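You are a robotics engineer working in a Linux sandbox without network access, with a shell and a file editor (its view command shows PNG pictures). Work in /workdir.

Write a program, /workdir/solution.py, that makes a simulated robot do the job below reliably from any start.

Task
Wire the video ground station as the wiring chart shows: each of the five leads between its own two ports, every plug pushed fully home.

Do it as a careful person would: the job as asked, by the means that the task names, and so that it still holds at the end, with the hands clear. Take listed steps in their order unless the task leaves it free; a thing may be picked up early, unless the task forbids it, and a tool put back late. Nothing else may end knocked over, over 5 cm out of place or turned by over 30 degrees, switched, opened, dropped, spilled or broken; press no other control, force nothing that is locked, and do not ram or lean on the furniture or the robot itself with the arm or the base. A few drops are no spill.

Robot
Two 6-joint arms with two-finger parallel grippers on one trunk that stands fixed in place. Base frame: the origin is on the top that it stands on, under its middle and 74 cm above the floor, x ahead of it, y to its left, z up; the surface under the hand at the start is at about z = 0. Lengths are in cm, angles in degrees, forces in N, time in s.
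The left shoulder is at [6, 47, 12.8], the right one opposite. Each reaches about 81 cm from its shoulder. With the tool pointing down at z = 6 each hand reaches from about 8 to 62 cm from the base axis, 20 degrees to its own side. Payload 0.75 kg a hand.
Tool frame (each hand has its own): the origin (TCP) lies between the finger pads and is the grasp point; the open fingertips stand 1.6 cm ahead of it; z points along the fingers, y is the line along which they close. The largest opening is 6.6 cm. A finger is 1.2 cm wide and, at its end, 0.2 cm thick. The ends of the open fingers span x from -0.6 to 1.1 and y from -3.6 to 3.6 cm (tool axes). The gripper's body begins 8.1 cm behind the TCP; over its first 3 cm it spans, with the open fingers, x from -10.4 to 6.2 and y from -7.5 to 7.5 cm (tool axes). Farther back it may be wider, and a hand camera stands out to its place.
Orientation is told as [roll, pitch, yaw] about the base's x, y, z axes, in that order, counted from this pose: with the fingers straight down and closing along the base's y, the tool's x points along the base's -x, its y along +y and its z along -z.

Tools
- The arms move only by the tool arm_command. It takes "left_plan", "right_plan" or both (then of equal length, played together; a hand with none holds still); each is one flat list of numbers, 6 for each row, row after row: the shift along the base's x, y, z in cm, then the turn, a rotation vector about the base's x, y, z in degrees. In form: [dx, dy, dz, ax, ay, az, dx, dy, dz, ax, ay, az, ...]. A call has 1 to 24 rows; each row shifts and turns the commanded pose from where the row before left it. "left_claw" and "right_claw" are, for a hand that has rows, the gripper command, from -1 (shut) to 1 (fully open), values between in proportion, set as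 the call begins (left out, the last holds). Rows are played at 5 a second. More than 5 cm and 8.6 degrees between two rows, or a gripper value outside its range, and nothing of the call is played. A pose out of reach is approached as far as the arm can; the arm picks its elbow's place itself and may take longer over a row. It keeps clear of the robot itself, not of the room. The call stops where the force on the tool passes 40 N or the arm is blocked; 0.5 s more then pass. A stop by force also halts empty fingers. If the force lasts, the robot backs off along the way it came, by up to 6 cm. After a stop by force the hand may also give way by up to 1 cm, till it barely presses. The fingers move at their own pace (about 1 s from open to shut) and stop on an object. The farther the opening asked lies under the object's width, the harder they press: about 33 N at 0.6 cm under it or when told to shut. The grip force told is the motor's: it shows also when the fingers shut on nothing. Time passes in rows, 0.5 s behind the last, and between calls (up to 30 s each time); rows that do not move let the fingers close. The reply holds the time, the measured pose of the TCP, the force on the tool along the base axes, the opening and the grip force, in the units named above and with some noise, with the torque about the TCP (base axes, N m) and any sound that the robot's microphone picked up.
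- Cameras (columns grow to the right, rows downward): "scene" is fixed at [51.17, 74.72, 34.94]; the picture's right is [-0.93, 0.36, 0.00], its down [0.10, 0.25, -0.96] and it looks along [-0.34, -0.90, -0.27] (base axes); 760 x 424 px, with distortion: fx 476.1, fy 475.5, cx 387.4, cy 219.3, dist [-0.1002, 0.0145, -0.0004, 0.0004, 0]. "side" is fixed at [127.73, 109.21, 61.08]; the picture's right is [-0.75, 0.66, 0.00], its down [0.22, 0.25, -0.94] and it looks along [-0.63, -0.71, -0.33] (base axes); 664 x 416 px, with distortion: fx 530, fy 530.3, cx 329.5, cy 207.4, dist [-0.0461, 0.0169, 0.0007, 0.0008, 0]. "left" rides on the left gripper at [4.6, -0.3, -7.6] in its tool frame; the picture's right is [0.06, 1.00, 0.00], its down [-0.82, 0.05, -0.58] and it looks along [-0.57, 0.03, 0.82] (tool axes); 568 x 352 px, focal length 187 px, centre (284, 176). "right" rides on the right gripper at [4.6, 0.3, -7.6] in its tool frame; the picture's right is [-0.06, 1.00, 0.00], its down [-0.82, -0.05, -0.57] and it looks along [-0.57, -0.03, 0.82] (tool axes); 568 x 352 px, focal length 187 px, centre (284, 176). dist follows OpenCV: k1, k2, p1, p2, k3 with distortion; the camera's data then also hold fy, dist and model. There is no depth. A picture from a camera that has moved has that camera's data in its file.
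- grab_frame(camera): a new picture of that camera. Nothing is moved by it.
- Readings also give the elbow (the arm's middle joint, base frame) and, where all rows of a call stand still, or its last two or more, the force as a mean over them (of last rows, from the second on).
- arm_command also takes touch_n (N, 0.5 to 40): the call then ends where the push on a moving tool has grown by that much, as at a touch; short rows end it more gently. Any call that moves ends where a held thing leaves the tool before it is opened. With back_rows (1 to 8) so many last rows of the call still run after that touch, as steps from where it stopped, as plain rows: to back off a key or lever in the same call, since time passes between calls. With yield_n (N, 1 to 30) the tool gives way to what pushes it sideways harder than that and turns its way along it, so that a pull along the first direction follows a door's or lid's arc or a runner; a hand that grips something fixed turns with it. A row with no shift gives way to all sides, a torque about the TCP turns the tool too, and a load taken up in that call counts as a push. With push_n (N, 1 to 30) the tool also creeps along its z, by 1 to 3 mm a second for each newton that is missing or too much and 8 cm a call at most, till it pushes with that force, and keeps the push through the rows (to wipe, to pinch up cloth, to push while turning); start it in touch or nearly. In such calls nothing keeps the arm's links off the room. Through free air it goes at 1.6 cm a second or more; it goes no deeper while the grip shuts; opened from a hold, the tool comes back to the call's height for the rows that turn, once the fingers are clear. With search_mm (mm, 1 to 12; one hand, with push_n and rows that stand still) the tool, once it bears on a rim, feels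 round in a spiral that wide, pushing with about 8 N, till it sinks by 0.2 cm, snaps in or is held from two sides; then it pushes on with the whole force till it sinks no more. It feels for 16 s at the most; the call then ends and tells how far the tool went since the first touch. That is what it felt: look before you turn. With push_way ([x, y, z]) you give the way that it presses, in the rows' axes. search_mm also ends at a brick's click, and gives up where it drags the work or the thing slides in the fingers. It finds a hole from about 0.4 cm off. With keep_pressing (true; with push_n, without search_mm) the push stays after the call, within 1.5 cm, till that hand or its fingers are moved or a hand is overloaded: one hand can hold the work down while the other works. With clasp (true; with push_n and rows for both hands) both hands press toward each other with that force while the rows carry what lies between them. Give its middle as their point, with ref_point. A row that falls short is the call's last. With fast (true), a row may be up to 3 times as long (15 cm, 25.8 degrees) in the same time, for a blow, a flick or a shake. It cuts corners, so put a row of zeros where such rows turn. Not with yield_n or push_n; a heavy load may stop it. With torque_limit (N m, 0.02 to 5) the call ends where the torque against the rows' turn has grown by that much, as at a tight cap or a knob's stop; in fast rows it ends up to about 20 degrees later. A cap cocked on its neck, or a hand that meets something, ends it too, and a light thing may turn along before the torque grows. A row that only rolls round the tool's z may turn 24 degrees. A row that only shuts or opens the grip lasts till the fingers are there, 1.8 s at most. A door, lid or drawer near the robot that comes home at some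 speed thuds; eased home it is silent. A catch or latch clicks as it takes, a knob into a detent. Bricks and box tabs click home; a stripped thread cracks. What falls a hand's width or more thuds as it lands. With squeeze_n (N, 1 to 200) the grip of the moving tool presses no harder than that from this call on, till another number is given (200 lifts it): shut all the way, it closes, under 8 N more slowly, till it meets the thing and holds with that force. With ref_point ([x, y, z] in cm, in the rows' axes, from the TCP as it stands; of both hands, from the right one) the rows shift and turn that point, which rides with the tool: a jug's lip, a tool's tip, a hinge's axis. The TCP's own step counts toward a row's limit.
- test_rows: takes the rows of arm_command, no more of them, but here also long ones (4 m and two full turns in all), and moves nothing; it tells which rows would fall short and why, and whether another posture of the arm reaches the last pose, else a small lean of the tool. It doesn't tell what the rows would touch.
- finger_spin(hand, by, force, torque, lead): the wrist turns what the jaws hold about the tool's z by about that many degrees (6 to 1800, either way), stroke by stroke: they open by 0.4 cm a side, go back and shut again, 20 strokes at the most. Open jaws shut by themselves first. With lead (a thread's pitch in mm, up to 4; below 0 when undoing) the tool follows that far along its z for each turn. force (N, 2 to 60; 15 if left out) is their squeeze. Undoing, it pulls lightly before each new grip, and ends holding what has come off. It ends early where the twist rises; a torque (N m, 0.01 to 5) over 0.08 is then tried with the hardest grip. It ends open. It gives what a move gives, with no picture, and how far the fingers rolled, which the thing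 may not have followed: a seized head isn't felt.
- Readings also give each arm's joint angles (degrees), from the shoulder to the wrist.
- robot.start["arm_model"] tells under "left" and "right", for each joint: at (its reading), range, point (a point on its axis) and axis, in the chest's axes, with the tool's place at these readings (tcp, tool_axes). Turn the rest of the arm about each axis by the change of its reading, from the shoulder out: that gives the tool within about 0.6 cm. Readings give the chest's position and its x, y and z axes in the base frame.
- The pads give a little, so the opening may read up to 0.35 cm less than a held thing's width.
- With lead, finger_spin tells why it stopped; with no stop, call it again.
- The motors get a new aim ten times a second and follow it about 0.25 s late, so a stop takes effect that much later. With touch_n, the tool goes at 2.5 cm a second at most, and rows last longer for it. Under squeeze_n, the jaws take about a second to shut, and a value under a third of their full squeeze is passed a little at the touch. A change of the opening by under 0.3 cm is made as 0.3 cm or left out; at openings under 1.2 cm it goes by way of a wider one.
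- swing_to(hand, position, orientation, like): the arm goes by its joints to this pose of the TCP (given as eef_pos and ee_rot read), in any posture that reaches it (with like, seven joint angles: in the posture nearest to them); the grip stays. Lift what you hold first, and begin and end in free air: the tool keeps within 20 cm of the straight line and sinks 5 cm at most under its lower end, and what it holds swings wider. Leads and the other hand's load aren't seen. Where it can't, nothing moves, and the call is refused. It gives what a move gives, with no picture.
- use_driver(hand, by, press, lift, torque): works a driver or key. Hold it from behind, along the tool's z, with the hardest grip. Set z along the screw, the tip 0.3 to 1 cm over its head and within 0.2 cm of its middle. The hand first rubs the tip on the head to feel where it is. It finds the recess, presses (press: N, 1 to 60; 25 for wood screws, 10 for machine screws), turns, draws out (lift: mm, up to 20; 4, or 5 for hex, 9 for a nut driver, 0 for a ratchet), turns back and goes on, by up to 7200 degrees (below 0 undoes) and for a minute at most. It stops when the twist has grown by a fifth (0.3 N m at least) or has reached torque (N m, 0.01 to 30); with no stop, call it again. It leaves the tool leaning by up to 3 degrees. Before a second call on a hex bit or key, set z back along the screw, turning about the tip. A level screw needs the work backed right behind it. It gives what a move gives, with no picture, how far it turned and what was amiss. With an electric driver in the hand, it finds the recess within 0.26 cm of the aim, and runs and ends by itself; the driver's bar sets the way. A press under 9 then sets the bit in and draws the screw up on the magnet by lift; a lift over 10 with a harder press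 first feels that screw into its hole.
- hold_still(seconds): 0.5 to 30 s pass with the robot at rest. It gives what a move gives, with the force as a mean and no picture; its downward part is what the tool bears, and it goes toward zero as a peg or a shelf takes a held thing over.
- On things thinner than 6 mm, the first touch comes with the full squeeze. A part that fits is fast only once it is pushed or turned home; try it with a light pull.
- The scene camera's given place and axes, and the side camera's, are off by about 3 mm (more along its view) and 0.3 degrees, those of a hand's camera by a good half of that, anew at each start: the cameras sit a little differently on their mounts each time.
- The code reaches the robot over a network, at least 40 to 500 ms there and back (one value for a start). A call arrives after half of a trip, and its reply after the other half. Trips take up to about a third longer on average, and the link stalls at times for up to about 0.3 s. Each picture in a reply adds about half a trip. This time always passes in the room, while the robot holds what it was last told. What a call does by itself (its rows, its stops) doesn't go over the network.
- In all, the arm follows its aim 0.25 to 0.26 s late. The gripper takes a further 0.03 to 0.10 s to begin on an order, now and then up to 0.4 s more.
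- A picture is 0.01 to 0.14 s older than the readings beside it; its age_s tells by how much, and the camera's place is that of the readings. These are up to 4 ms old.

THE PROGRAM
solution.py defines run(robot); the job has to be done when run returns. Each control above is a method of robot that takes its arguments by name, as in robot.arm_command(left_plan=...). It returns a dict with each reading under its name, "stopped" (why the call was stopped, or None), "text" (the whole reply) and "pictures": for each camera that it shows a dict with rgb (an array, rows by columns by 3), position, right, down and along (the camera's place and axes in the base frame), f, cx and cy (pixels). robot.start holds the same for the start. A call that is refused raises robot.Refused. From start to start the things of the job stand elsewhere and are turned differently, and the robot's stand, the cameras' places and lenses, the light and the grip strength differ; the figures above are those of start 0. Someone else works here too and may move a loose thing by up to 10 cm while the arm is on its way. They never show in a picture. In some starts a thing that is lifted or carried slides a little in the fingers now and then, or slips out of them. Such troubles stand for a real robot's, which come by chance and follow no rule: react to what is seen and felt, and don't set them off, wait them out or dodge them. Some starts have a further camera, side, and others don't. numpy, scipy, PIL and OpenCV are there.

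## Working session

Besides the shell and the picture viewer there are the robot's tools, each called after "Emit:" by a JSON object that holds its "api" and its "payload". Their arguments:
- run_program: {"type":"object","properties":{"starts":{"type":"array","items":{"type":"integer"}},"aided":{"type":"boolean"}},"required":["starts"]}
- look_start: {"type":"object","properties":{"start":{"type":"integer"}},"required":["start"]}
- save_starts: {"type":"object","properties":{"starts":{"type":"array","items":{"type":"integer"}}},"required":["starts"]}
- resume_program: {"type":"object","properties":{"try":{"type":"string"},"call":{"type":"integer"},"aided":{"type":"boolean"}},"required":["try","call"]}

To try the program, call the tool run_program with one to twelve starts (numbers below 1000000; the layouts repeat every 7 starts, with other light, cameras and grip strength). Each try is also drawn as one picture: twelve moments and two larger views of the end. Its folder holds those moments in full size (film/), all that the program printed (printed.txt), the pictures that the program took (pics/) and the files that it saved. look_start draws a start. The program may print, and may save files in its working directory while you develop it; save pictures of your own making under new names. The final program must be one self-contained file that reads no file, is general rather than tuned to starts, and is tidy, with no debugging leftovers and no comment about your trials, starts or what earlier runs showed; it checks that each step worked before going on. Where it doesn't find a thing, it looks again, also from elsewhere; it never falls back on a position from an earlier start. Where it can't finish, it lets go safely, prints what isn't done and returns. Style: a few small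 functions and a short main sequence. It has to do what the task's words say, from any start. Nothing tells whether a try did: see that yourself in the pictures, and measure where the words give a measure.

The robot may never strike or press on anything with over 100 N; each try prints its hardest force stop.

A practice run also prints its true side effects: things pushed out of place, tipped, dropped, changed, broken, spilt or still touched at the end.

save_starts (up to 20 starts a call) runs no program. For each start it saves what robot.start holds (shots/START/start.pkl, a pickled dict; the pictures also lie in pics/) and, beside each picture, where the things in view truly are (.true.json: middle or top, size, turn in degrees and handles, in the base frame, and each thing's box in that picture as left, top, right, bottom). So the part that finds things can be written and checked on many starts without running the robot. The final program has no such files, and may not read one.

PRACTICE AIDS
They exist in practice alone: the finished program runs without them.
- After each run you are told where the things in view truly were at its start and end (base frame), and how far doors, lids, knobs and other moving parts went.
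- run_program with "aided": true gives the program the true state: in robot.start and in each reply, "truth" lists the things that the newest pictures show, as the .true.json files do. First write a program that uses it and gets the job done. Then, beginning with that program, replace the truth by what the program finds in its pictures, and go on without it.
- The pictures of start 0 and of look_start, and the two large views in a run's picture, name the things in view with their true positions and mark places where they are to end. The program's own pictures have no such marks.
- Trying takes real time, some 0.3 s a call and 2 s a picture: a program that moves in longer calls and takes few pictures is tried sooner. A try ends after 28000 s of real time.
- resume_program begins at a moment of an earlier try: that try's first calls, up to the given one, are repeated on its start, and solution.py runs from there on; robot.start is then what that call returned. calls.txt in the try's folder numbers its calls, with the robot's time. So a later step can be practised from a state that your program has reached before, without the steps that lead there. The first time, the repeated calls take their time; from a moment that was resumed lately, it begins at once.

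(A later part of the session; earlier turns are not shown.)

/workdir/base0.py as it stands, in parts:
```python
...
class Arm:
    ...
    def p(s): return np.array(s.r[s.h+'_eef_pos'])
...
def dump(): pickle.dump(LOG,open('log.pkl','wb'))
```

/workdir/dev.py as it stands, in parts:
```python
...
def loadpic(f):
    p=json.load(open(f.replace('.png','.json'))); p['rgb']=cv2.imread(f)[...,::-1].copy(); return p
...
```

View /workdir/v/a.png

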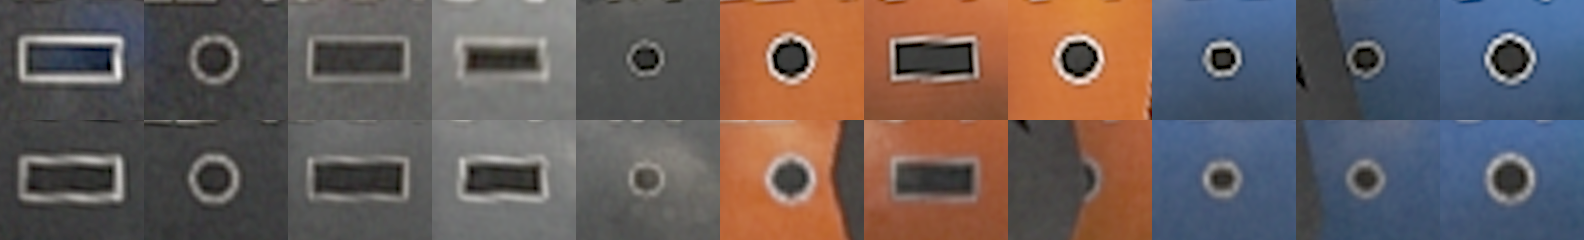

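```bash
cd /workdir; mkdir -p src; cat > src/a_vision.py <<'EOF'
"""Wires the video ground station.

The hand cameras find their true pose from the grid on the cutting mat. In that frame each plug is
picked up, measured in the fingers, lined up with its port and pushed home. Lengths are in cm.
"""
from collections import namedtuple

import cv2
import numpy as np
from scipy import ndimage, optimize
from scipy.spatial.transform import Rotation

X, Y, Z = np.eye(3)
CELL = 5.0              # pitch of the mat's grid
CLEAR_ROWS = 135        # rows of a hand picture that the fingers leave free
BODY, RELIEF = 2.8, 1.0  # lengths of a plug's body and of its strain relief

Lead = namedtuple("Lead", "width height corner pin hue ports")
LEADS = {   # as the chart shows, in an order that lays no finished lead over plugs still to come
    "white": Lead(1.8, 1.1, 0.3, 0.9, None, ("recorder 5 V", "hub 5 V")),
    "red": Lead(1.33, 1.33, 0.665, 1.0, 2, ("monitor 12 V", "hub 12 V")),
    "blue": Lead(2.1, 1.2, 0.3, 0.9, 212, ("monitor VIDEO", "recorder OUT")),
    "yellow": Lead(1.33, 1.33, 0.665, 1.4, 52, ("recorder IN", "receiver VIDEO")),
    "green": Lead(1.33, 1.33, 0.665, 1.0, 135, ("hub 9 V", "receiver 9 V")),
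}
HDMI, USB, BARREL, JACK = (1.6, 0.65, 0.02), (1.36, 0.61, 0.02), (0.72, 0.72, 0.36), (0.52, 0.52, 0.26)
PANEL = {   # the station's front: each port's distance from the middle of the row, and its rim
    "monitor VIDEO": (-23.4, HDMI), "monitor 12 V": (-18.4, BARREL),
    "recorder OUT": (-11.6, HDMI), "recorder 5 V": (-7.2, USB), "recorder IN": (-3.1, JACK),
    "hub 12 V": (1.7, BARREL), "hub 5 V": (5.9, USB), "hub 9 V": (10.1, BARREL),
    "receiver VIDEO": (15.0, JACK), "receiver AUDIO": (19.2, JACK), "receiver 9 V": (23.4, BARREL),
}


class Trouble(Exception):
    """A step did not work out."""


# ---------------------------------------------------------------- geometry

def turn(vector):
    return Rotation.from_rotvec(vector).as_matrix()


def turn_of(matrix):
    return Rotation.from_matrix(matrix).as_rotvec()


def about(axis, degrees):
    return turn(axis * np.radians(degrees))


def bearing(direction):
    return np.degrees(np.arctan2(direction[1], direction[0]))


def wrapped(value, period=360):
    return (value + period / 2) % period - period / 2


def ramp(value, zero, one):
    return np.clip((value - zero) / (one - zero), 0, 1)


class Pose(namedtuple("Pose", "R p")):
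    def __matmul__(self, other):
        return Pose(self.R @ other.R, self(other.p))

    def __call__(self, points):
        return np.asarray(points, float) @ self.R.T + self.p

    def inverse(self):
        return Pose(self.R.T, -self.R.T @ self.p)

    def shifted(self, by):
        return Pose(self.R, self.p + by)

    def nudged(self, by):
        """Turned by by[:3] and shifted by by[3:], both in its own axes."""
        return self @ Pose(turn(by[:3]), np.asarray(by[3:], float))


def ring(x, width, height, corner, count=24):
    """Points on a rounded rectangle across the x axis."""
    a = (np.arange(count) + 0.5) * 2 * np.pi / count
    c, s = np.cos(a), np.sin(a)
    return np.c_[np.full(count, x), np.sign(c) * (width / 2 - corner) + corner * c,
                 np.sign(s) * (height / 2 - corner) + corner * s]


class View:
    """A hand camera's picture and the pose it was taken from."""

    def __init__(self, picture):
        self.rgb = picture["rgb"].astype(np.float32)
        self.f = picture["f"]
        self.middle = np.array([picture["cx"], picture["cy"]]) - 0.5
        axes = np.array([picture["right"], picture["down"], picture["along"]]).T
        self.pose = Pose(turn(turn_of(axes)), np.array(picture["position"], float))
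        self.grey = np.median(self.rgb[:CLEAR_ROWS], axis=(0, 1)) + 1

    def pixels(self, points):
        q = (np.asarray(points, float) - self.pose.p) @ self.pose.R
        return self.middle + self.f * q[..., :2] / np.maximum(q[..., 2:], 0.1)

    def sample(self, image, points):
        return lookup(image, self.pixels(points))


def lookup(image, pixels):
    pixels = pixels.astype(np.float32)
    return cv2.remap(image, pixels[..., 0], pixels[..., 1], cv2.INTER_LINEAR)


# ---------------------------------------------------------------- the camera's true pose, from the mat

def line_filter(angle):
    y, x = np.mgrid[-10:11, -10:11]
    s = (x * np.cos(angle) + y * np.sin(angle)) / 1.15
    t = (y * np.cos(angle) - x * np.sin(angle)) / 4.0
    bell = np.exp(-(s ** 2 + t ** 2) / 2)
    kernel = bell * (np.average(s ** 2, weights=bell) - s ** 2)
    return (kernel / np.linalg.norm(kernel)).astype(np.float32)


LINE_FILTERS = [line_filter(k * np.pi / 24) for k in range(24)]


def grid_marks(view):
    """Points on thin bright lines of the mat: their rays, their normals in the picture, their weights."""
    rgb = view.rgb[:CLEAR_ROWS + 10]
    tone = np.sqrt(rgb.mean(2) + 10)
    response = np.array([cv2.filter2D(tone, -1, k) for k in LINE_FILTERS])
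    soft, smooth = cv2.GaussianBlur(rgb, (0, 0), 1), cv2.GaussianBlur(tone, (0, 0), 1)
    plain = ndimage.maximum_filter(np.ptp(soft, axis=2) / (soft.max(2) + 10), 7) < 0.33
    plain &= ndimage.maximum_filter(smooth, 7) < 1.25 * ndimage.minimum_filter(smooth, 7)
    plain &= soft.mean(2) > 0.3 * view.grey.mean()
    plain[:4] = plain[-10:] = plain[:, :4] = plain[:, -4:] = False
    if not plain.any():
        raise Trouble("the mat is not in view")
    noise = 1.48 * np.median(np.abs(response[::6, plain]))
    v, u = np.nonzero(plain & (response.max(0) > 4 * noise))
    k = response[:, v, u].argmax(0)
    best = response[k, v, u]

    def peak(before, after):
        return 0.5 * (before - after) / np.minimum(before - 2 * best + after, -1e-6)

    angle = (k + peak(response[k - 1, v, u], response[(k + 1) % 24, v, u])) * np.pi / 24
    normal = np.c_[np.cos(angle), np.sin(angle)]
    step = np.where(np.abs(normal[:, :1]) > np.abs(normal[:, 1:]), [1, 0], [0, 1])
    before, after = (response[k, v + s * step[:, 1], u + s * step[:, 0]] for s in (-1, 1))
    pixel = np.c_[u, v] + peak(before, after)[:, None] * step
    crest = (best > before) & (best >= after)
    rays = np.c_[(pixel - view.middle) / view.f, np.ones(len(pixel))]
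    return rays[crest], normal[crest], np.minimum(best[crest] / noise / 10, 1)


def skews(marks, R):
    """For each mark, its angle to the likelier set of grid lines, and the axis on which those are spaced."""
    rays, normal, _ = marks
    planes = np.array([np.cross(rays, R.T @ along) for along in (Y, X)])
    skew = (planes[..., 0] * normal[:, 1] - planes[..., 1] * normal[:, 0]) / np.linalg.norm(planes[..., :2], axis=2)
    axis = np.abs(skew).argmin(0)
    return np.choose(axis, skew), axis


def on_mat(marks, pose):
    rays = marks[0] @ pose.R.T
    return rays, pose.p + rays * (pose.p[2] / np.maximum(-rays[:, 2], 0.05))[:, None]


def square_up(marks, pose):
    """Turns and raises a rough pose till the marks form a grid; also gives where its lines then lie."""
    R = pose.R
    for scale in (0.2, 0.15, 0.1, 0.07, 0.05, 0.04, 0.03, 0.03):
        skew, axis = skews(marks, R)
        slope = np.array([np.abs(skews(marks, turn(1e-4 * e) @ R)[0]) - np.abs(skew) for e in (X, Y, Z)]) / 1e-4
        weight = marks[2] / (1 + (skew / scale) ** 2) ** 2
        R = turn(-np.linalg.solve((slope * weight) @ slope.T + 0.5 * np.eye(3), (slope * weight) @ np.abs(skew))) @ R

    def waves(raised):
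        ground = on_mat(marks, raised)[1]
        return np.array([(weight * np.exp(2j * np.pi * ground[:, a] / CELL))[axis == a].sum() for a in (0, 1)])

    pose = max((Pose(R, pose.p + h * Z) for h in np.arange(-2, 2, 0.1)), key=lambda q: np.abs(waves(q)).sum())
    return pose, np.angle(waves(pose)) * CELL / (2 * np.pi)


def fit_grid(marks, pose, grid, f, scales):
    """Pulls the marks onto the nearest grid lines; gives the support found and the pose."""
    each = np.arange(len(marks[0]))
    for scale in scales:
        skew, axis = skews(marks, pose.R)
        rays, line = on_mat(marks, pose)
        line[each, axis] -= wrapped(line[each, axis] - grid[axis], CELL)
        line[:, 2] = 0
        along = np.eye(3)[1 - axis]
        plane = np.cross(line - pose.p, along)
        gain = f / np.linalg.norm((plane @ pose.R)[:, :2], axis=1)
        miss = (plane * rays).sum(1) * gain
        slope = np.c_[np.cross(rays, plane), np.cross(rays, along)].T * gain
        weight = marks[2] * np.exp(-0.5 * (skew / (0.06 + 0.008 * scale)) ** 2) / (1 + (miss / scale) ** 2) ** 2
        damping = scale ** 2 * np.diag([1000, 1000, 1000, 3, 3, 3])
        step = -np.linalg.solve((slope * weight) @ slope.T + damping, (slope * weight) @ miss)
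        pose = Pose(turn(step[:3]) @ pose.R, pose.p + step[3:])
    return min(weight.sum(), 8 * weight[axis == 0].sum(), 4 * weight[axis == 1].sum()), pose


def locate(view, grid):
    """Corrects the view's pose. With no grid given, the lines are taken to lie where they are seen."""
    marks = grid_marks(view)
    if len(marks[0]) < 200:
        raise Trouble("the mat's grid is not in view")
    squared, lines = square_up(marks, view.pose)
    grid = lines if grid is None else grid
    starts = (view.pose, squared.shifted(np.r_[wrapped(grid - lines, CELL), 0]))
    fits = [fit_grid(marks, s, grid, view.f, (8, 6, 4, 3, 2, 1.5, 1, 1, 0.7, 0.7, 0.7, 0.7, 0.7)) for s in starts]
    support, pose = max(fits, key=lambda fit: fit[0])
    view.support, view.supports = support, [round(f[0]) for f in fits]  #DBG
    if support < 0.25 * marks[2].sum():
        raise Trouble("the mat's grid is not made out")
    slip = (pose.p - view.pose.p)[:2]
    view.pose = pose.shifted(np.r_[wrapped(slip, CELL) - slip, 0])
    return grid


# ---------------------------------------------------------------- the ports

def rim_points(rim):
    """Three loops round a port: on its bright rim, inside it and outside it."""
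    loops = []
    for grow in (0, -0.13, 0.13):
        corners = ring(0, rim[0] + 2 * grow, rim[1] + 2 * grow, max(rim[2] + grow, 0.02) if rim[2] > 0.1 else 0.02)
        corners = np.r_[corners, corners[:1]]
        run = np.r_[0, np.cumsum(np.linalg.norm(np.diff(corners, axis=0), axis=1))]
        loops.append([np.interp(np.arange(20) * run[-1] / 20, run, c) for c in corners.T])
    return np.array(loops).transpose(0, 2, 1)


PORT_RIMS = np.array([rim_points(rim) + at * Y for at, rim in PANEL.values()])


def find_ports(views):
    """Fits the row of rims to the views; gives, by name, the pose in which a plug enters each port."""
    tones = [np.log(cv2.resize(v.rgb.mean(2), None, fx=3, fy=3, interpolation=cv2.INTER_CUBIC).clip(0) + 20)
             for v in views]

    def contrast(places, rims=PORT_RIMS):
        points = (places[:, None] + rims.reshape(-1, 3)).reshape(len(places), -1, 3)
        tone = np.array([lookup(t, 3 * v.pixels(points) + 1) for v, t in zip(views, tones)])
        tone = tone.reshape(len(views), len(places), len(PANEL), 3, -1)
        ridge = tone[..., 0, :] - np.maximum(tone[..., 1, :], tone[..., 2, :] - 0.1)
        return ridge.clip(-0.3, 0.3).mean(3).clip(0).sum(0)

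    def score(q):
        return contrast(q[None, :3], PORT_RIMS @ about(Z, q[3]).T).sum()

    rough = rough_panel(views, tones)
    simplex = np.r_[rough, 0] + np.r_[np.zeros((1, 4)), np.diag([0.1, 0.05, 0.05, 0.3])]
    q = optimize.minimize(lambda q: -score(q), simplex[0], method="Nelder-Mead",
                          options={"initial_simplex": simplex, "xatol": 0.002, "fatol": 1e-4}).x
    panel = Pose(about(Z, q[3]), q[:3])
    seen = contrast(q[None, :3], PORT_RIMS @ panel.R.T)[0]
    note("panel", rough, q, seen)  #DBG
    if (seen > 0.1).sum() < 5:
        raise Trouble("the ports are not made out")
    return {name: panel @ Pose(about(Z, 180), at * Y) for name, (at, _) in PANEL.items()}


def rough_panel(views, tones, step=0.08):
    """Sweeps an upright plane through the room till rims show on it at the panel's spacing."""
    y, z = np.meshgrid(np.arange(-36, 36, step), np.arange(1, 7, step))
    near = np.arange(-12, 13) * step
    stamps = {}
    for rim in (HDMI, USB, BARREL, JACK):
        loops = [np.histogram2d(p[:, 2], p[:, 1], [np.r_[near, 13 * step] - step / 2] * 2)[0] for p in rim_points(rim)]
        stamps[rim] = np.float32([loops[0] - loops[1], loops[0] - loops[2]]) / 20
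    best = (-np.inf, None)
    for x in np.arange(6, min(v.pose.p[0] for v in views) - 6, 0.15):
        total = np.zeros(y.shape)
        for view, tone in zip(views, tones):
            face = lookup(tone, 3 * view.pixels(np.dstack([x + 0 * y, y, z])) + 1)
            hits = {rim: np.minimum(cv2.filter2D(face, -1, inner), cv2.filter2D(face, -1, outer) + 0.05).clip(0, 0.2)
                    for rim, (inner, outer) in stamps.items()}
            total += sum(np.roll(hits[rim], -round(at / step), 1) for at, rim in PANEL.values())
        k = np.unravel_index(total.argmax(), y.shape)
        if total[k] > best[0]:
            best = total[k], np.array([x, y[k], z[k]])
    return best[1]


# ---------------------------------------------------------------- the plugs

def solids(lead):
    """A plug's body, strain relief and first bit of cord; x points to its tip."""
    back = -BODY / 2
    return [np.r_[ring(-back, *lead[:3]), ring(back, *lead[:3])],
            np.r_[ring(back, 0.9, 0.9, 0.45), ring(back - RELIEF, 0.6, 0.6, 0.3)],
            np.r_[ring(back - RELIEF, 0.44, 0.44, 0.22), ring(back - RELIEF - 0.5, 0.44, 0.44, 0.22)]]


SOLIDS = {lead: solids(lead) for lead in LEADS.values()}


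def tint(view, lead):
    """How much each pixel has the lead's colour, from 0 to 1."""
    hue, purity, value = cv2.split(cv2.cvtColor(cv2.GaussianBlur(view.rgb, (0, 0), 0.6) / view.grey, cv2.COLOR_RGB2HSV))
    if lead.hue is None:
        return ramp(value, 1.15, 1.6) * ramp(purity, 0.3, 0.2)
    spread = (16, 10) if lead.hue < 90 else (35, 20)
    return ramp(np.abs(wrapped(hue - lead.hue)), *spread) * ramp(purity, 0.3, 0.55) * ramp(value, 0.1, 0.2)


def outline(view, lead, pose):
    """Points of the plug (in its own frame) on its silhouette, and the outward normals in the picture."""
    hulls = []
    for solid in SOLIDS[lead]:
        pixel = view.pixels(pose(solid))
        order = cv2.convexHull(pixel.astype(np.float32), returnPoints=False)[:, 0]
        side = pixel[np.roll(order, -1)] - pixel[order]
        length = np.linalg.norm(side, axis=1) + 1e-9
        hulls.append((solid[order], pixel[order], side[:, ::-1] * [1, -1] / length[:, None], length))
    points, normals = [], []
    for hull in hulls[:2]:
        corners, _, normal, length = hull
        run = np.r_[0, np.cumsum(length)]
        at = np.arange(0, run[-1], max(1.5, run[-1] / 150))
        loop = np.array([np.interp(at, run, np.r_[c, c[0]]) for c in corners.T]).T
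        pixel = view.pixels(pose(loop))
        free = np.all([(pixel @ h[2].T - (h[1] * h[2]).sum(1)).max(1) > 1 for h in hulls if h is not hull], axis=0)
        points.append(loop[free])
        normals.append(normal[np.searchsorted(run, at, "right") - 1][free])
    return np.vstack(points), np.vstack(normals)


def across(image, pixels, normals, offsets):
    return lookup(image, pixels[:, None] + np.asarray(offsets)[None, :, None] * normals[:, None])


def overlap(view, mask, lead, pose, reach=2.5):
    """How well the lead's colour fills the plug's silhouette and ends at it, 1 at best."""
    points, normals = outline(view, lead, pose)
    if len(points) < 8:
        return 0.0
    inside, outside = across(mask, view.pixels(pose(points)), normals, [-reach, reach]).T
    return (inside - outside).mean()


def fit_plug(view, mask, lead, guess, spread, start=None):
    """Fits the plug's silhouette to the picture's edges; spread tells how far the guess may be off."""
    pose, prior = start or guess, np.diag(1 / np.square(spread))
    for reach in (5, 4, 3, 2, 2, 2, 2):
        points, normals = outline(view, lead, pose)
        if len(points) < 8:
            return pose, 0.0
        pixels = view.pixels(pose(points))
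        t = np.arange(-reach, reach + 0.1, 0.25)
        edge = np.linalg.norm(across(view.rgb, pixels, normals, t + 0.75) - across(view.rgb, pixels, normals, t - 0.75), axis=2)
        edge *= ramp(across(mask, pixels, normals, t - 2) - across(mask, pixels, normals, t + 2), 0, 0.5)
        strongest = edge.max(1) + 1e-6
        near = (edge / strongest[:, None] - 0.6).clip(0) * (np.abs(t - t[edge.argmax(1)][:, None]) < 1.6) + 1e-9
        miss = near @ t / near.sum(1)
        slope = np.array([((view.pixels(pose.nudged(e)(points)) - pixels) * normals).sum(1) for e in 1e-3 * np.eye(6)]) / 1e-3
        weight = ramp(strongest, 0, 25) / (1 + (miss / (0.4 * reach)) ** 2) ** 2
        off = guess.inverse() @ pose
        pull = (slope * weight) @ miss - prior @ np.r_[turn_of(off.R), off.p]
        pose = pose.nudged(np.linalg.solve((slope * weight) @ slope.T + prior, pull))
    return pose, weight.mean()


LYING = (0.005, 0.01, 0.5, 0.5, 0.5, 0.01)


def find_plugs(view, lead, front):
    """The poses of the lead's plugs that lie on the table in front of the station."""
    mask, level = tint(view, lead), lead.height / 2
    mask[CLEAR_ROWS + 40:] = 0
    y, x = np.meshgrid(view.pose.p[1] + np.arange(-28, 28, 0.1), np.arange(front + 1.5, 46, 0.1))
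    top = view.sample(mask, np.dstack([x, y, level + 0 * x])) > 0.5
    bulk = cv2.GaussianBlur(ndimage.distance_transform_edt(top) * 0.1, (0, 0), 4)
    peaks = np.argwhere((bulk == ndimage.maximum_filter(bulk, 19)) & (bulk > 0.25))
    found = []
    for i, j in sorted(peaks, key=lambda k: -bulk[tuple(k)])[:8]:
        poses = [Pose(about(Z, a), np.array([x[i, j], y[i, j], level])).nudged([0, 0, 0, s, 0, 0])
                 for a in range(0, 360, 12) for s in (-0.4, 0.2, 0.8)]
        rough = max(poses, key=lambda pose: overlap(view, mask, lead, pose))
        fits = [fit_plug(view, mask, lead, rough.nudged([0, 0, a, 0, 0, 0]), LYING) for a in (0, np.pi)]
        pose, quality = max(fits, key=lambda fit: fit[1] + overlap(view, mask, lead, fit[0], 1.5))
        note("cand", pose.p, bearing(pose.R[:, 0]), quality, overlap(view, mask, lead, pose, 1.5))  #DBG
        if quality > 0.4 and all(np.linalg.norm(pose.p - other.p) > 1.2 for other in found):
            found.append(pose)
    return found
EOF
cat > src/dbg.py <<'EOF'


import pickle as _pickle, time as _time
np.set_printoptions(precision=2, suppress=True, linewidth=220)
_LOG, _NOTES = [], []
def note(*a):
    _NOTES.append(' '.join(('%.2f' % x if isinstance(x, (float, np.floating)) else str(x)) for x in a))
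class _Spy:
    def __init__(s, robot): s._r = robot; s.start = robot.start; s.Refused = robot.Refused; s.n = 0; s.truth = robot.start.get('truth')
    def __getattr__(s, name):
        def call(**k):
            r = getattr(s._r, name)(**k); s.n += 1
            _LOG.append((name, k, {a: b for a, b in r.items() if a != 'pictures'}))
            if r.get('truth'): s.truth = r['truth']
            if 't' in r:
                h = k.get('hand') or ('left' if 'left_plan' in k else 'right')
                extra = [l[:110] for l in r['text'].split('\n') if not l.startswith(('left_', 'right_', 'chest', 't:', 'left joints', 'right joints'))]
                d = np.reshape(k.get(h + '_plan', [0] * 6), (-1, 6))
                note(f"  #{s.n} t={r['t']:.0f} {h[0]} {len(d)}x", d.sum(0), f"p={r[h+'_eef_pos']} r={r[h+'_ee_rot']} F={r[h+'_contact_force']} o={r[h+'_opening']}", extra or '')
            return r
        return call
def _dump():
    open('notes.txt', 'w').write('\n'.join(_NOTES) + '\n'); _pickle.dump(_LOG, open('log.pkl', 'wb'))
def _true(robot, colour, near):
    T = [t for t in robot.truth or [] if t['name'] == colour + ' plug']
    if not T: return ''
    t = min(T, key=lambda t: np.linalg.norm(np.array(t['centre']) - near))
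    return f"TRUE {t['centre']} yaw {t['yaw']} tilt {t['tilt']} z {t['foot_top_z']}"
EOF
cat > t8.py <<'EOF'
exec(open('src/a_vision.py').read()); exec(open('src/dbg.py').read())
import glob,time
from dev import loadpic
def note(*a): print(*a)
for pat in ('runs/004_start4/pics/*_left.png','runs/004_start5/pics/*_right.png','runs/004_start4/pics/*_right.png','runs/004_start5/pics/*_left.png','runs/003_start1/pics/*_left.png','runs/002_start1/pics/*_left.png'):
    grid=None; vs=[]; out=[]
    for f in sorted(glob.glob(pat))[1:]:
        v=View(loadpic(f)); p0=v.pose; t=time.time()
        try: grid=locate(v,grid)
        except Trouble as e: print(f,e,v.supports); continue
        out.append((v.supports,round(v.support/grid_marks(v)[2].sum(),2))); vs.append(v)
    print(pat,grid,time.time()-t,out)
    if '004' in pat:
        t=time.time(); P=find_ports(vs[1:8:2]); print(time.time()-t,P['hub 5 V'].p[:2]-grid)
EOF
python3 t8.py
```

```text
runs/004_start4/pics/005_left.png the mat's grid is not made out [906, 929]
runs/004_start4/pics/*_left.png [0.07 1.35] 0.26834869384765625 [([1301, 1301], np.float64(0.43)), ([911, 717], np.float64(0.45)), ([1484, 1484], np.float64(0.48)), ([1149, 1149], np.float64(0.51)), ([1622, 1622], np.float64(0.51)), ([1239, 1239], np.float64(0.49)), ([1683, 1683], np.float64(0.5)), ([1191, 1191], np.float64(0.51)), ([1205, 911], np.float64(0.53)), ([1195, 904], np.float64(0.54)), ([1226, 1226], np.float64(0.63)), ([1414, 1414], np.float64(0.66)), ([1215, 1215], np.float64(0.54)), ([883, 883], np.float64(0.46)), ([1235, 1235], np.float64(0.46)), ([1086, 1086], np.float64(0.49)), ([992, 992], np.float64(0.49))]
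panel [11.7  11.68  1.32] [11.83 11.68  1.32 -0.03] [0.15 0.02 0.19 0.26 0.03 0.09 0.3  0.05 0.06 0.04 0.  ]Traceback (most recent call last):
  File "/workdir/t8.py", line 14, in <module>
    t=time.time(); P=find_ports(vs[1:8:2]); print(time.time()-t,P['hub 5 V'].p[:2]-grid)
                     ~~~~~~~~~~^^^^^^^^^^^
  File "<string>", line 267, in find_ports
Trouble: the ports are not made out
```

```bash
cd /workdir; python3 - <<'EOF'
s=open('src/a_vision.py').read()
a=s.index('def rim_points(rim):'); b=s.index('# ---------------------------------------------------------------- the plugs')
s=s[:a]+'''def rim_points(width, height, corner):
    """Five points on each of a port's four sides, for three loops: on its bright rim, inside and outside."""
    loops = []
    for grow in (0, -0.13, 0.13):
        t = np.linspace(-0.6, 0.6, 5)
        side = np.c_[np.cos(t), np.sin(t)] if corner > 0.1 else np.c_[np.ones(5), t]
        sides = np.array([side @ about(Z, a)[:2, :2] for a in (0, 90, 180, 270)]) * [width / 2 + grow, height / 2 + grow]
        loops.append(np.insert(sides, 0, 0, axis=2))
    return np.array(loops)


PORT_RIMS = np.array([rim_points(*rim) + at * Y for at, rim in PANEL.values()])


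def rough_panel(views, tones, step=0.08):
    """Sweeps an upright plane through the room till rims show on it at the panel's spacing."""
    y, z = np.meshgrid(np.arange(-36, 36, step), np.arange(1, 7, step))
    taps = {rim: np.round(rim_points(*rim)[:2, :, ::2, :0:-1] / step).astype(int) for _, rim in PANEL.values()}
    best = (-np.inf, None)
    for x in np.arange(7, min(v.pose.p[0] for v in views) - 7, 0.2):
        total = np.zeros(y.shape)
        for view, tone in zip(views, tones):
            face = np.pad(lookup(tone, 3 * view.pixels(np.dstack([x + 0 * y, y, z])) + 1), 12)
            hits = {}
            for rim, loops in taps.items():
                on, inside = ([sum(face[12 + i:i - 12, 12 + j:j - 12] for i, j in side) for side in loop] for loop in loops)
                hits[rim] = np.min(np.subtract(on, inside), axis=0).clip(0, 0.5)
            total += sum(np.roll(hits[rim], -round(at / step), 1) for at, rim in PANEL.values())
        k = np.unravel_index(total.argmax(), y.shape)
        best = max(best, (total[k], np.array([x, y[k], z[k]])), key=lambda b: b[0])
        _sweep.append(round(total[k], 1))  #DBG
    return best[1]


def find_ports(views):
    """Fits the row of rims to the views; gives, by name, the pose in which a plug enters each port."""
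    tones = [np.log(cv2.resize(v.rgb.mean(2), None, fx=3, fy=3, interpolation=cv2.INTER_CUBIC).clip(0) + 20)
             for v in views]

    def contrast(place):
        points = Pose(about(Z, place[3]), place[:3])(PORT_RIMS).reshape(1, -1, 3)
        tone = np.array([lookup(t, 3 * v.pixels(points) + 1) for v, t in zip(views, tones)])
        on, inside, outside = np.moveaxis(tone.reshape(len(views), *PORT_RIMS.shape[:-1]).mean(4), 2, 0)
        return (on - (inside + outside) / 2).clip(-0.5, 0.5).mean(2), (on - inside).min(2) > 0.03

    place = np.r_[rough_panel(views, tones), 0]
    for size in (1, 0.3):
        seen = contrast(place)[1]
        simplex = place + size * np.r_[np.zeros((1, 4)), np.diag([0.1, 0.05, 0.05, 0.3])]
        place = optimize.minimize(lambda q: -contrast(q)[0][seen].sum(), place, method="Nelder-Mead",
                                  options={"initial_simplex": simplex, "xatol": 0.002}).x
    seen = contrast(place)[1].any(0)
    note("panel", place, contrast(place)[1].sum(0), np.array(_sweep)); _sweep.clear()  #DBG
    if seen.sum() < 5:
        raise Trouble("the ports are not made out")
    panel = Pose(about(Z, place[3]), place[:3])
    return {name: panel @ Pose(about(Z, 180), at * Y) for name, (at, _) in PANEL.items()}


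'''+s[b:]
s=s.replace("if support < 0.25 * marks[2].sum():","if support < 300:")
open('src/a_vision.py','w').write(s)
EOF
echo "_sweep=[]" >> src/dbg.py; sed -i 's/out.append((v.supports,round(v.support\/grid_marks(v)\[2\].sum(),2)))/out.append(v.supports)/' t8.py; python3 t8.py
```

```text
runs/004_start4/pics/*_left.png [0.69 1.63] 0.14861249923706055 [[906, 929], [1301, 1301], [565, 717], [1484, 1484], [558, 1149], [1622, 1622], [1239, 1239], [1683, 1683], [1191, 1191], [1205, 911], [1195, 904], [1226, 1226], [1414, 1414], [1215, 1215], [883, 883], [1235, 1235], [1086, 1086], [992, 992]]
panel [12.87  3.09  1.61 -0.07] [0 1 0 1 2 0 0 0 2 3 0] [2.9 2.8 3.1 2.8 3.1 2.8 2.8 2.8 2.3 2.7 2.3 2.3 2.2 2.1 2.2 1.9 1.9 2.  2.  2.4 2.5 2.  2.  1.9 2.3 2.3 3.6 4.  4.9 5.3 5.  4.3 4.2 4.2 4.  3.4 3.3 3.3 3.5 3.4 3.2 2.7 2.2 2.5 2.  1.8 2.3 2.1 1.7 1.7 1.8 1.7 1.7 1.9
 1.7 1.7 1.5 1.8 1.5 1.4 1.3 1.5 1.6 1.2 1.5 1.4 1.3 1.2]
1.6415951251983643 [12.19  7.36]
runs/004_start5/pics/*_right.png [1.62 2.18] 0.14667320251464844 [[1539, 1539], [1501, 1501], [464, 1247], [1560, 1560], [203, 1073], [1552, 1552], [281, 920], [1458, 1458], [994, 994], [221, 1208], [249, 793], [277, 841], [1255, 1260], [1066, 1066], [317, 874]]
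panel [13.62 -0.34  3.59 -0.02] [2 3 2 1 3 2 2 3 4 3 2] [ 2.7  2.9  2.9  2.6  3.   2.6  2.6  2.6  2.6  2.6  2.7  2.6  2.5  2.7  2.6  2.2  2.3  2.3  2.5  2.4  2.6  2.5  2.6  2.7  2.9  2.9  3.   3.1  2.7  2.8  3.5  3.7  5.8 11.5  6.   4.8  4.4  3.5  3.5  3.2  3.2  2.9  2.9
  2.6  2.5  2.4  2.4  2.8  2.6  2.3  2.3  2.2  2.1  1.9  2.3  2.5  2.1  1.8  1.9  1.9  1.7  1.6  1.7  1.5  1.3  1.4  1.5  1.4]
1.6647064685821533 [12.    3.37]
runs/004_start4/pics/*_right.png [0.14 2.22] 0.1411571502685547 [[432, 1281], [1253, 1253], [889, 889], [1418, 1418], [633, 633], [1416, 1416], [908, 908], [1529, 1529], [977, 977], [991, 991], [990, 990], [785, 785], [1198, 1198], [1124, 1124], [798, 798]]
panel [12.14 -0.31  3.6  -0.02] [3 1 1 3 3 3 2 2 2 1 1] [2.5 2.7 2.7 2.4 2.6 2.5 2.5 2.7 2.6 2.7 2.6 2.7 2.7 2.8 2.8 3.1 2.7 3.1 3.1 2.8 3.7 4.  3.4 3.9 4.7 6.5 9.3 5.  4.7 4.4 4.7 4.3 3.4 3.3 3.2 3.1 3.3 3.1 3.1 3.1 2.8 2.7 2.5 2.4 2.7 2.4 2.6 3.1 2.7 2.1 2.4 2.3 1.9 2.
 2.3 2.3 2.1 2.3 2.4 2.  1.8 2.1 2.1 1.2 1.1]
1.557931900024414 [12.01  3.37]
runs/004_start5/pics/*_left.png [0.57 0.86] 0.12976479530334473 [[1344, 1344], [1121, 1240], [1064, 1064], [1452, 1452], [1105, 1105], [1736, 1736], [1001, 1001], [1671, 1671], [992, 992], [757, 761], [844, 844], [1262, 1262], [1582, 1582], [1372, 1372], [1215, 1215], [1099, 1099], [1093, 1093], [40, 761]]
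panel [12.57 -1.68  3.6  -0.  ] [1 1 2 1 3 3 2 2 2 3 3] [ 2.3  2.3  2.5  2.2  2.2  2.   2.2  2.1  2.1  2.3  2.1  2.6  2.6  2.7  3.4  2.7  2.5  2.7  2.3  2.4  3.   2.6  2.5  2.4  3.   3.7  4.3  5.1 10.6  5.3  4.2  3.8  3.2  3.   3.   2.7  2.6  2.6  2.6  2.4  2.5  2.5  2.6
  2.7  2.6  2.5  2.2  2.3  2.   1.8  2.   1.9  1.8  2.   2.2  2.   1.9  2.2  2.2  1.9  1.9  2.   2.   1.8  1.9  1.1  1.4]
1.539515495300293 [12.    3.37]
runs/003_start1/pics/*_left.png [ 1.18 -2.43] 0.1383829116821289 [[1298, 1298], [1168, 1168], [918, 918], [909, 909], [930, 930], [1261, 1261], [1190, 1190], [998, 998], [1002, 1002], [1110, 1110]]
runs/002_start1/pics/*_left.png [1.97 1.58] 0.13644838333129883 [[714, 625], [129, 1478], [1039, 1039], [32, 930], [139, 779]]
```

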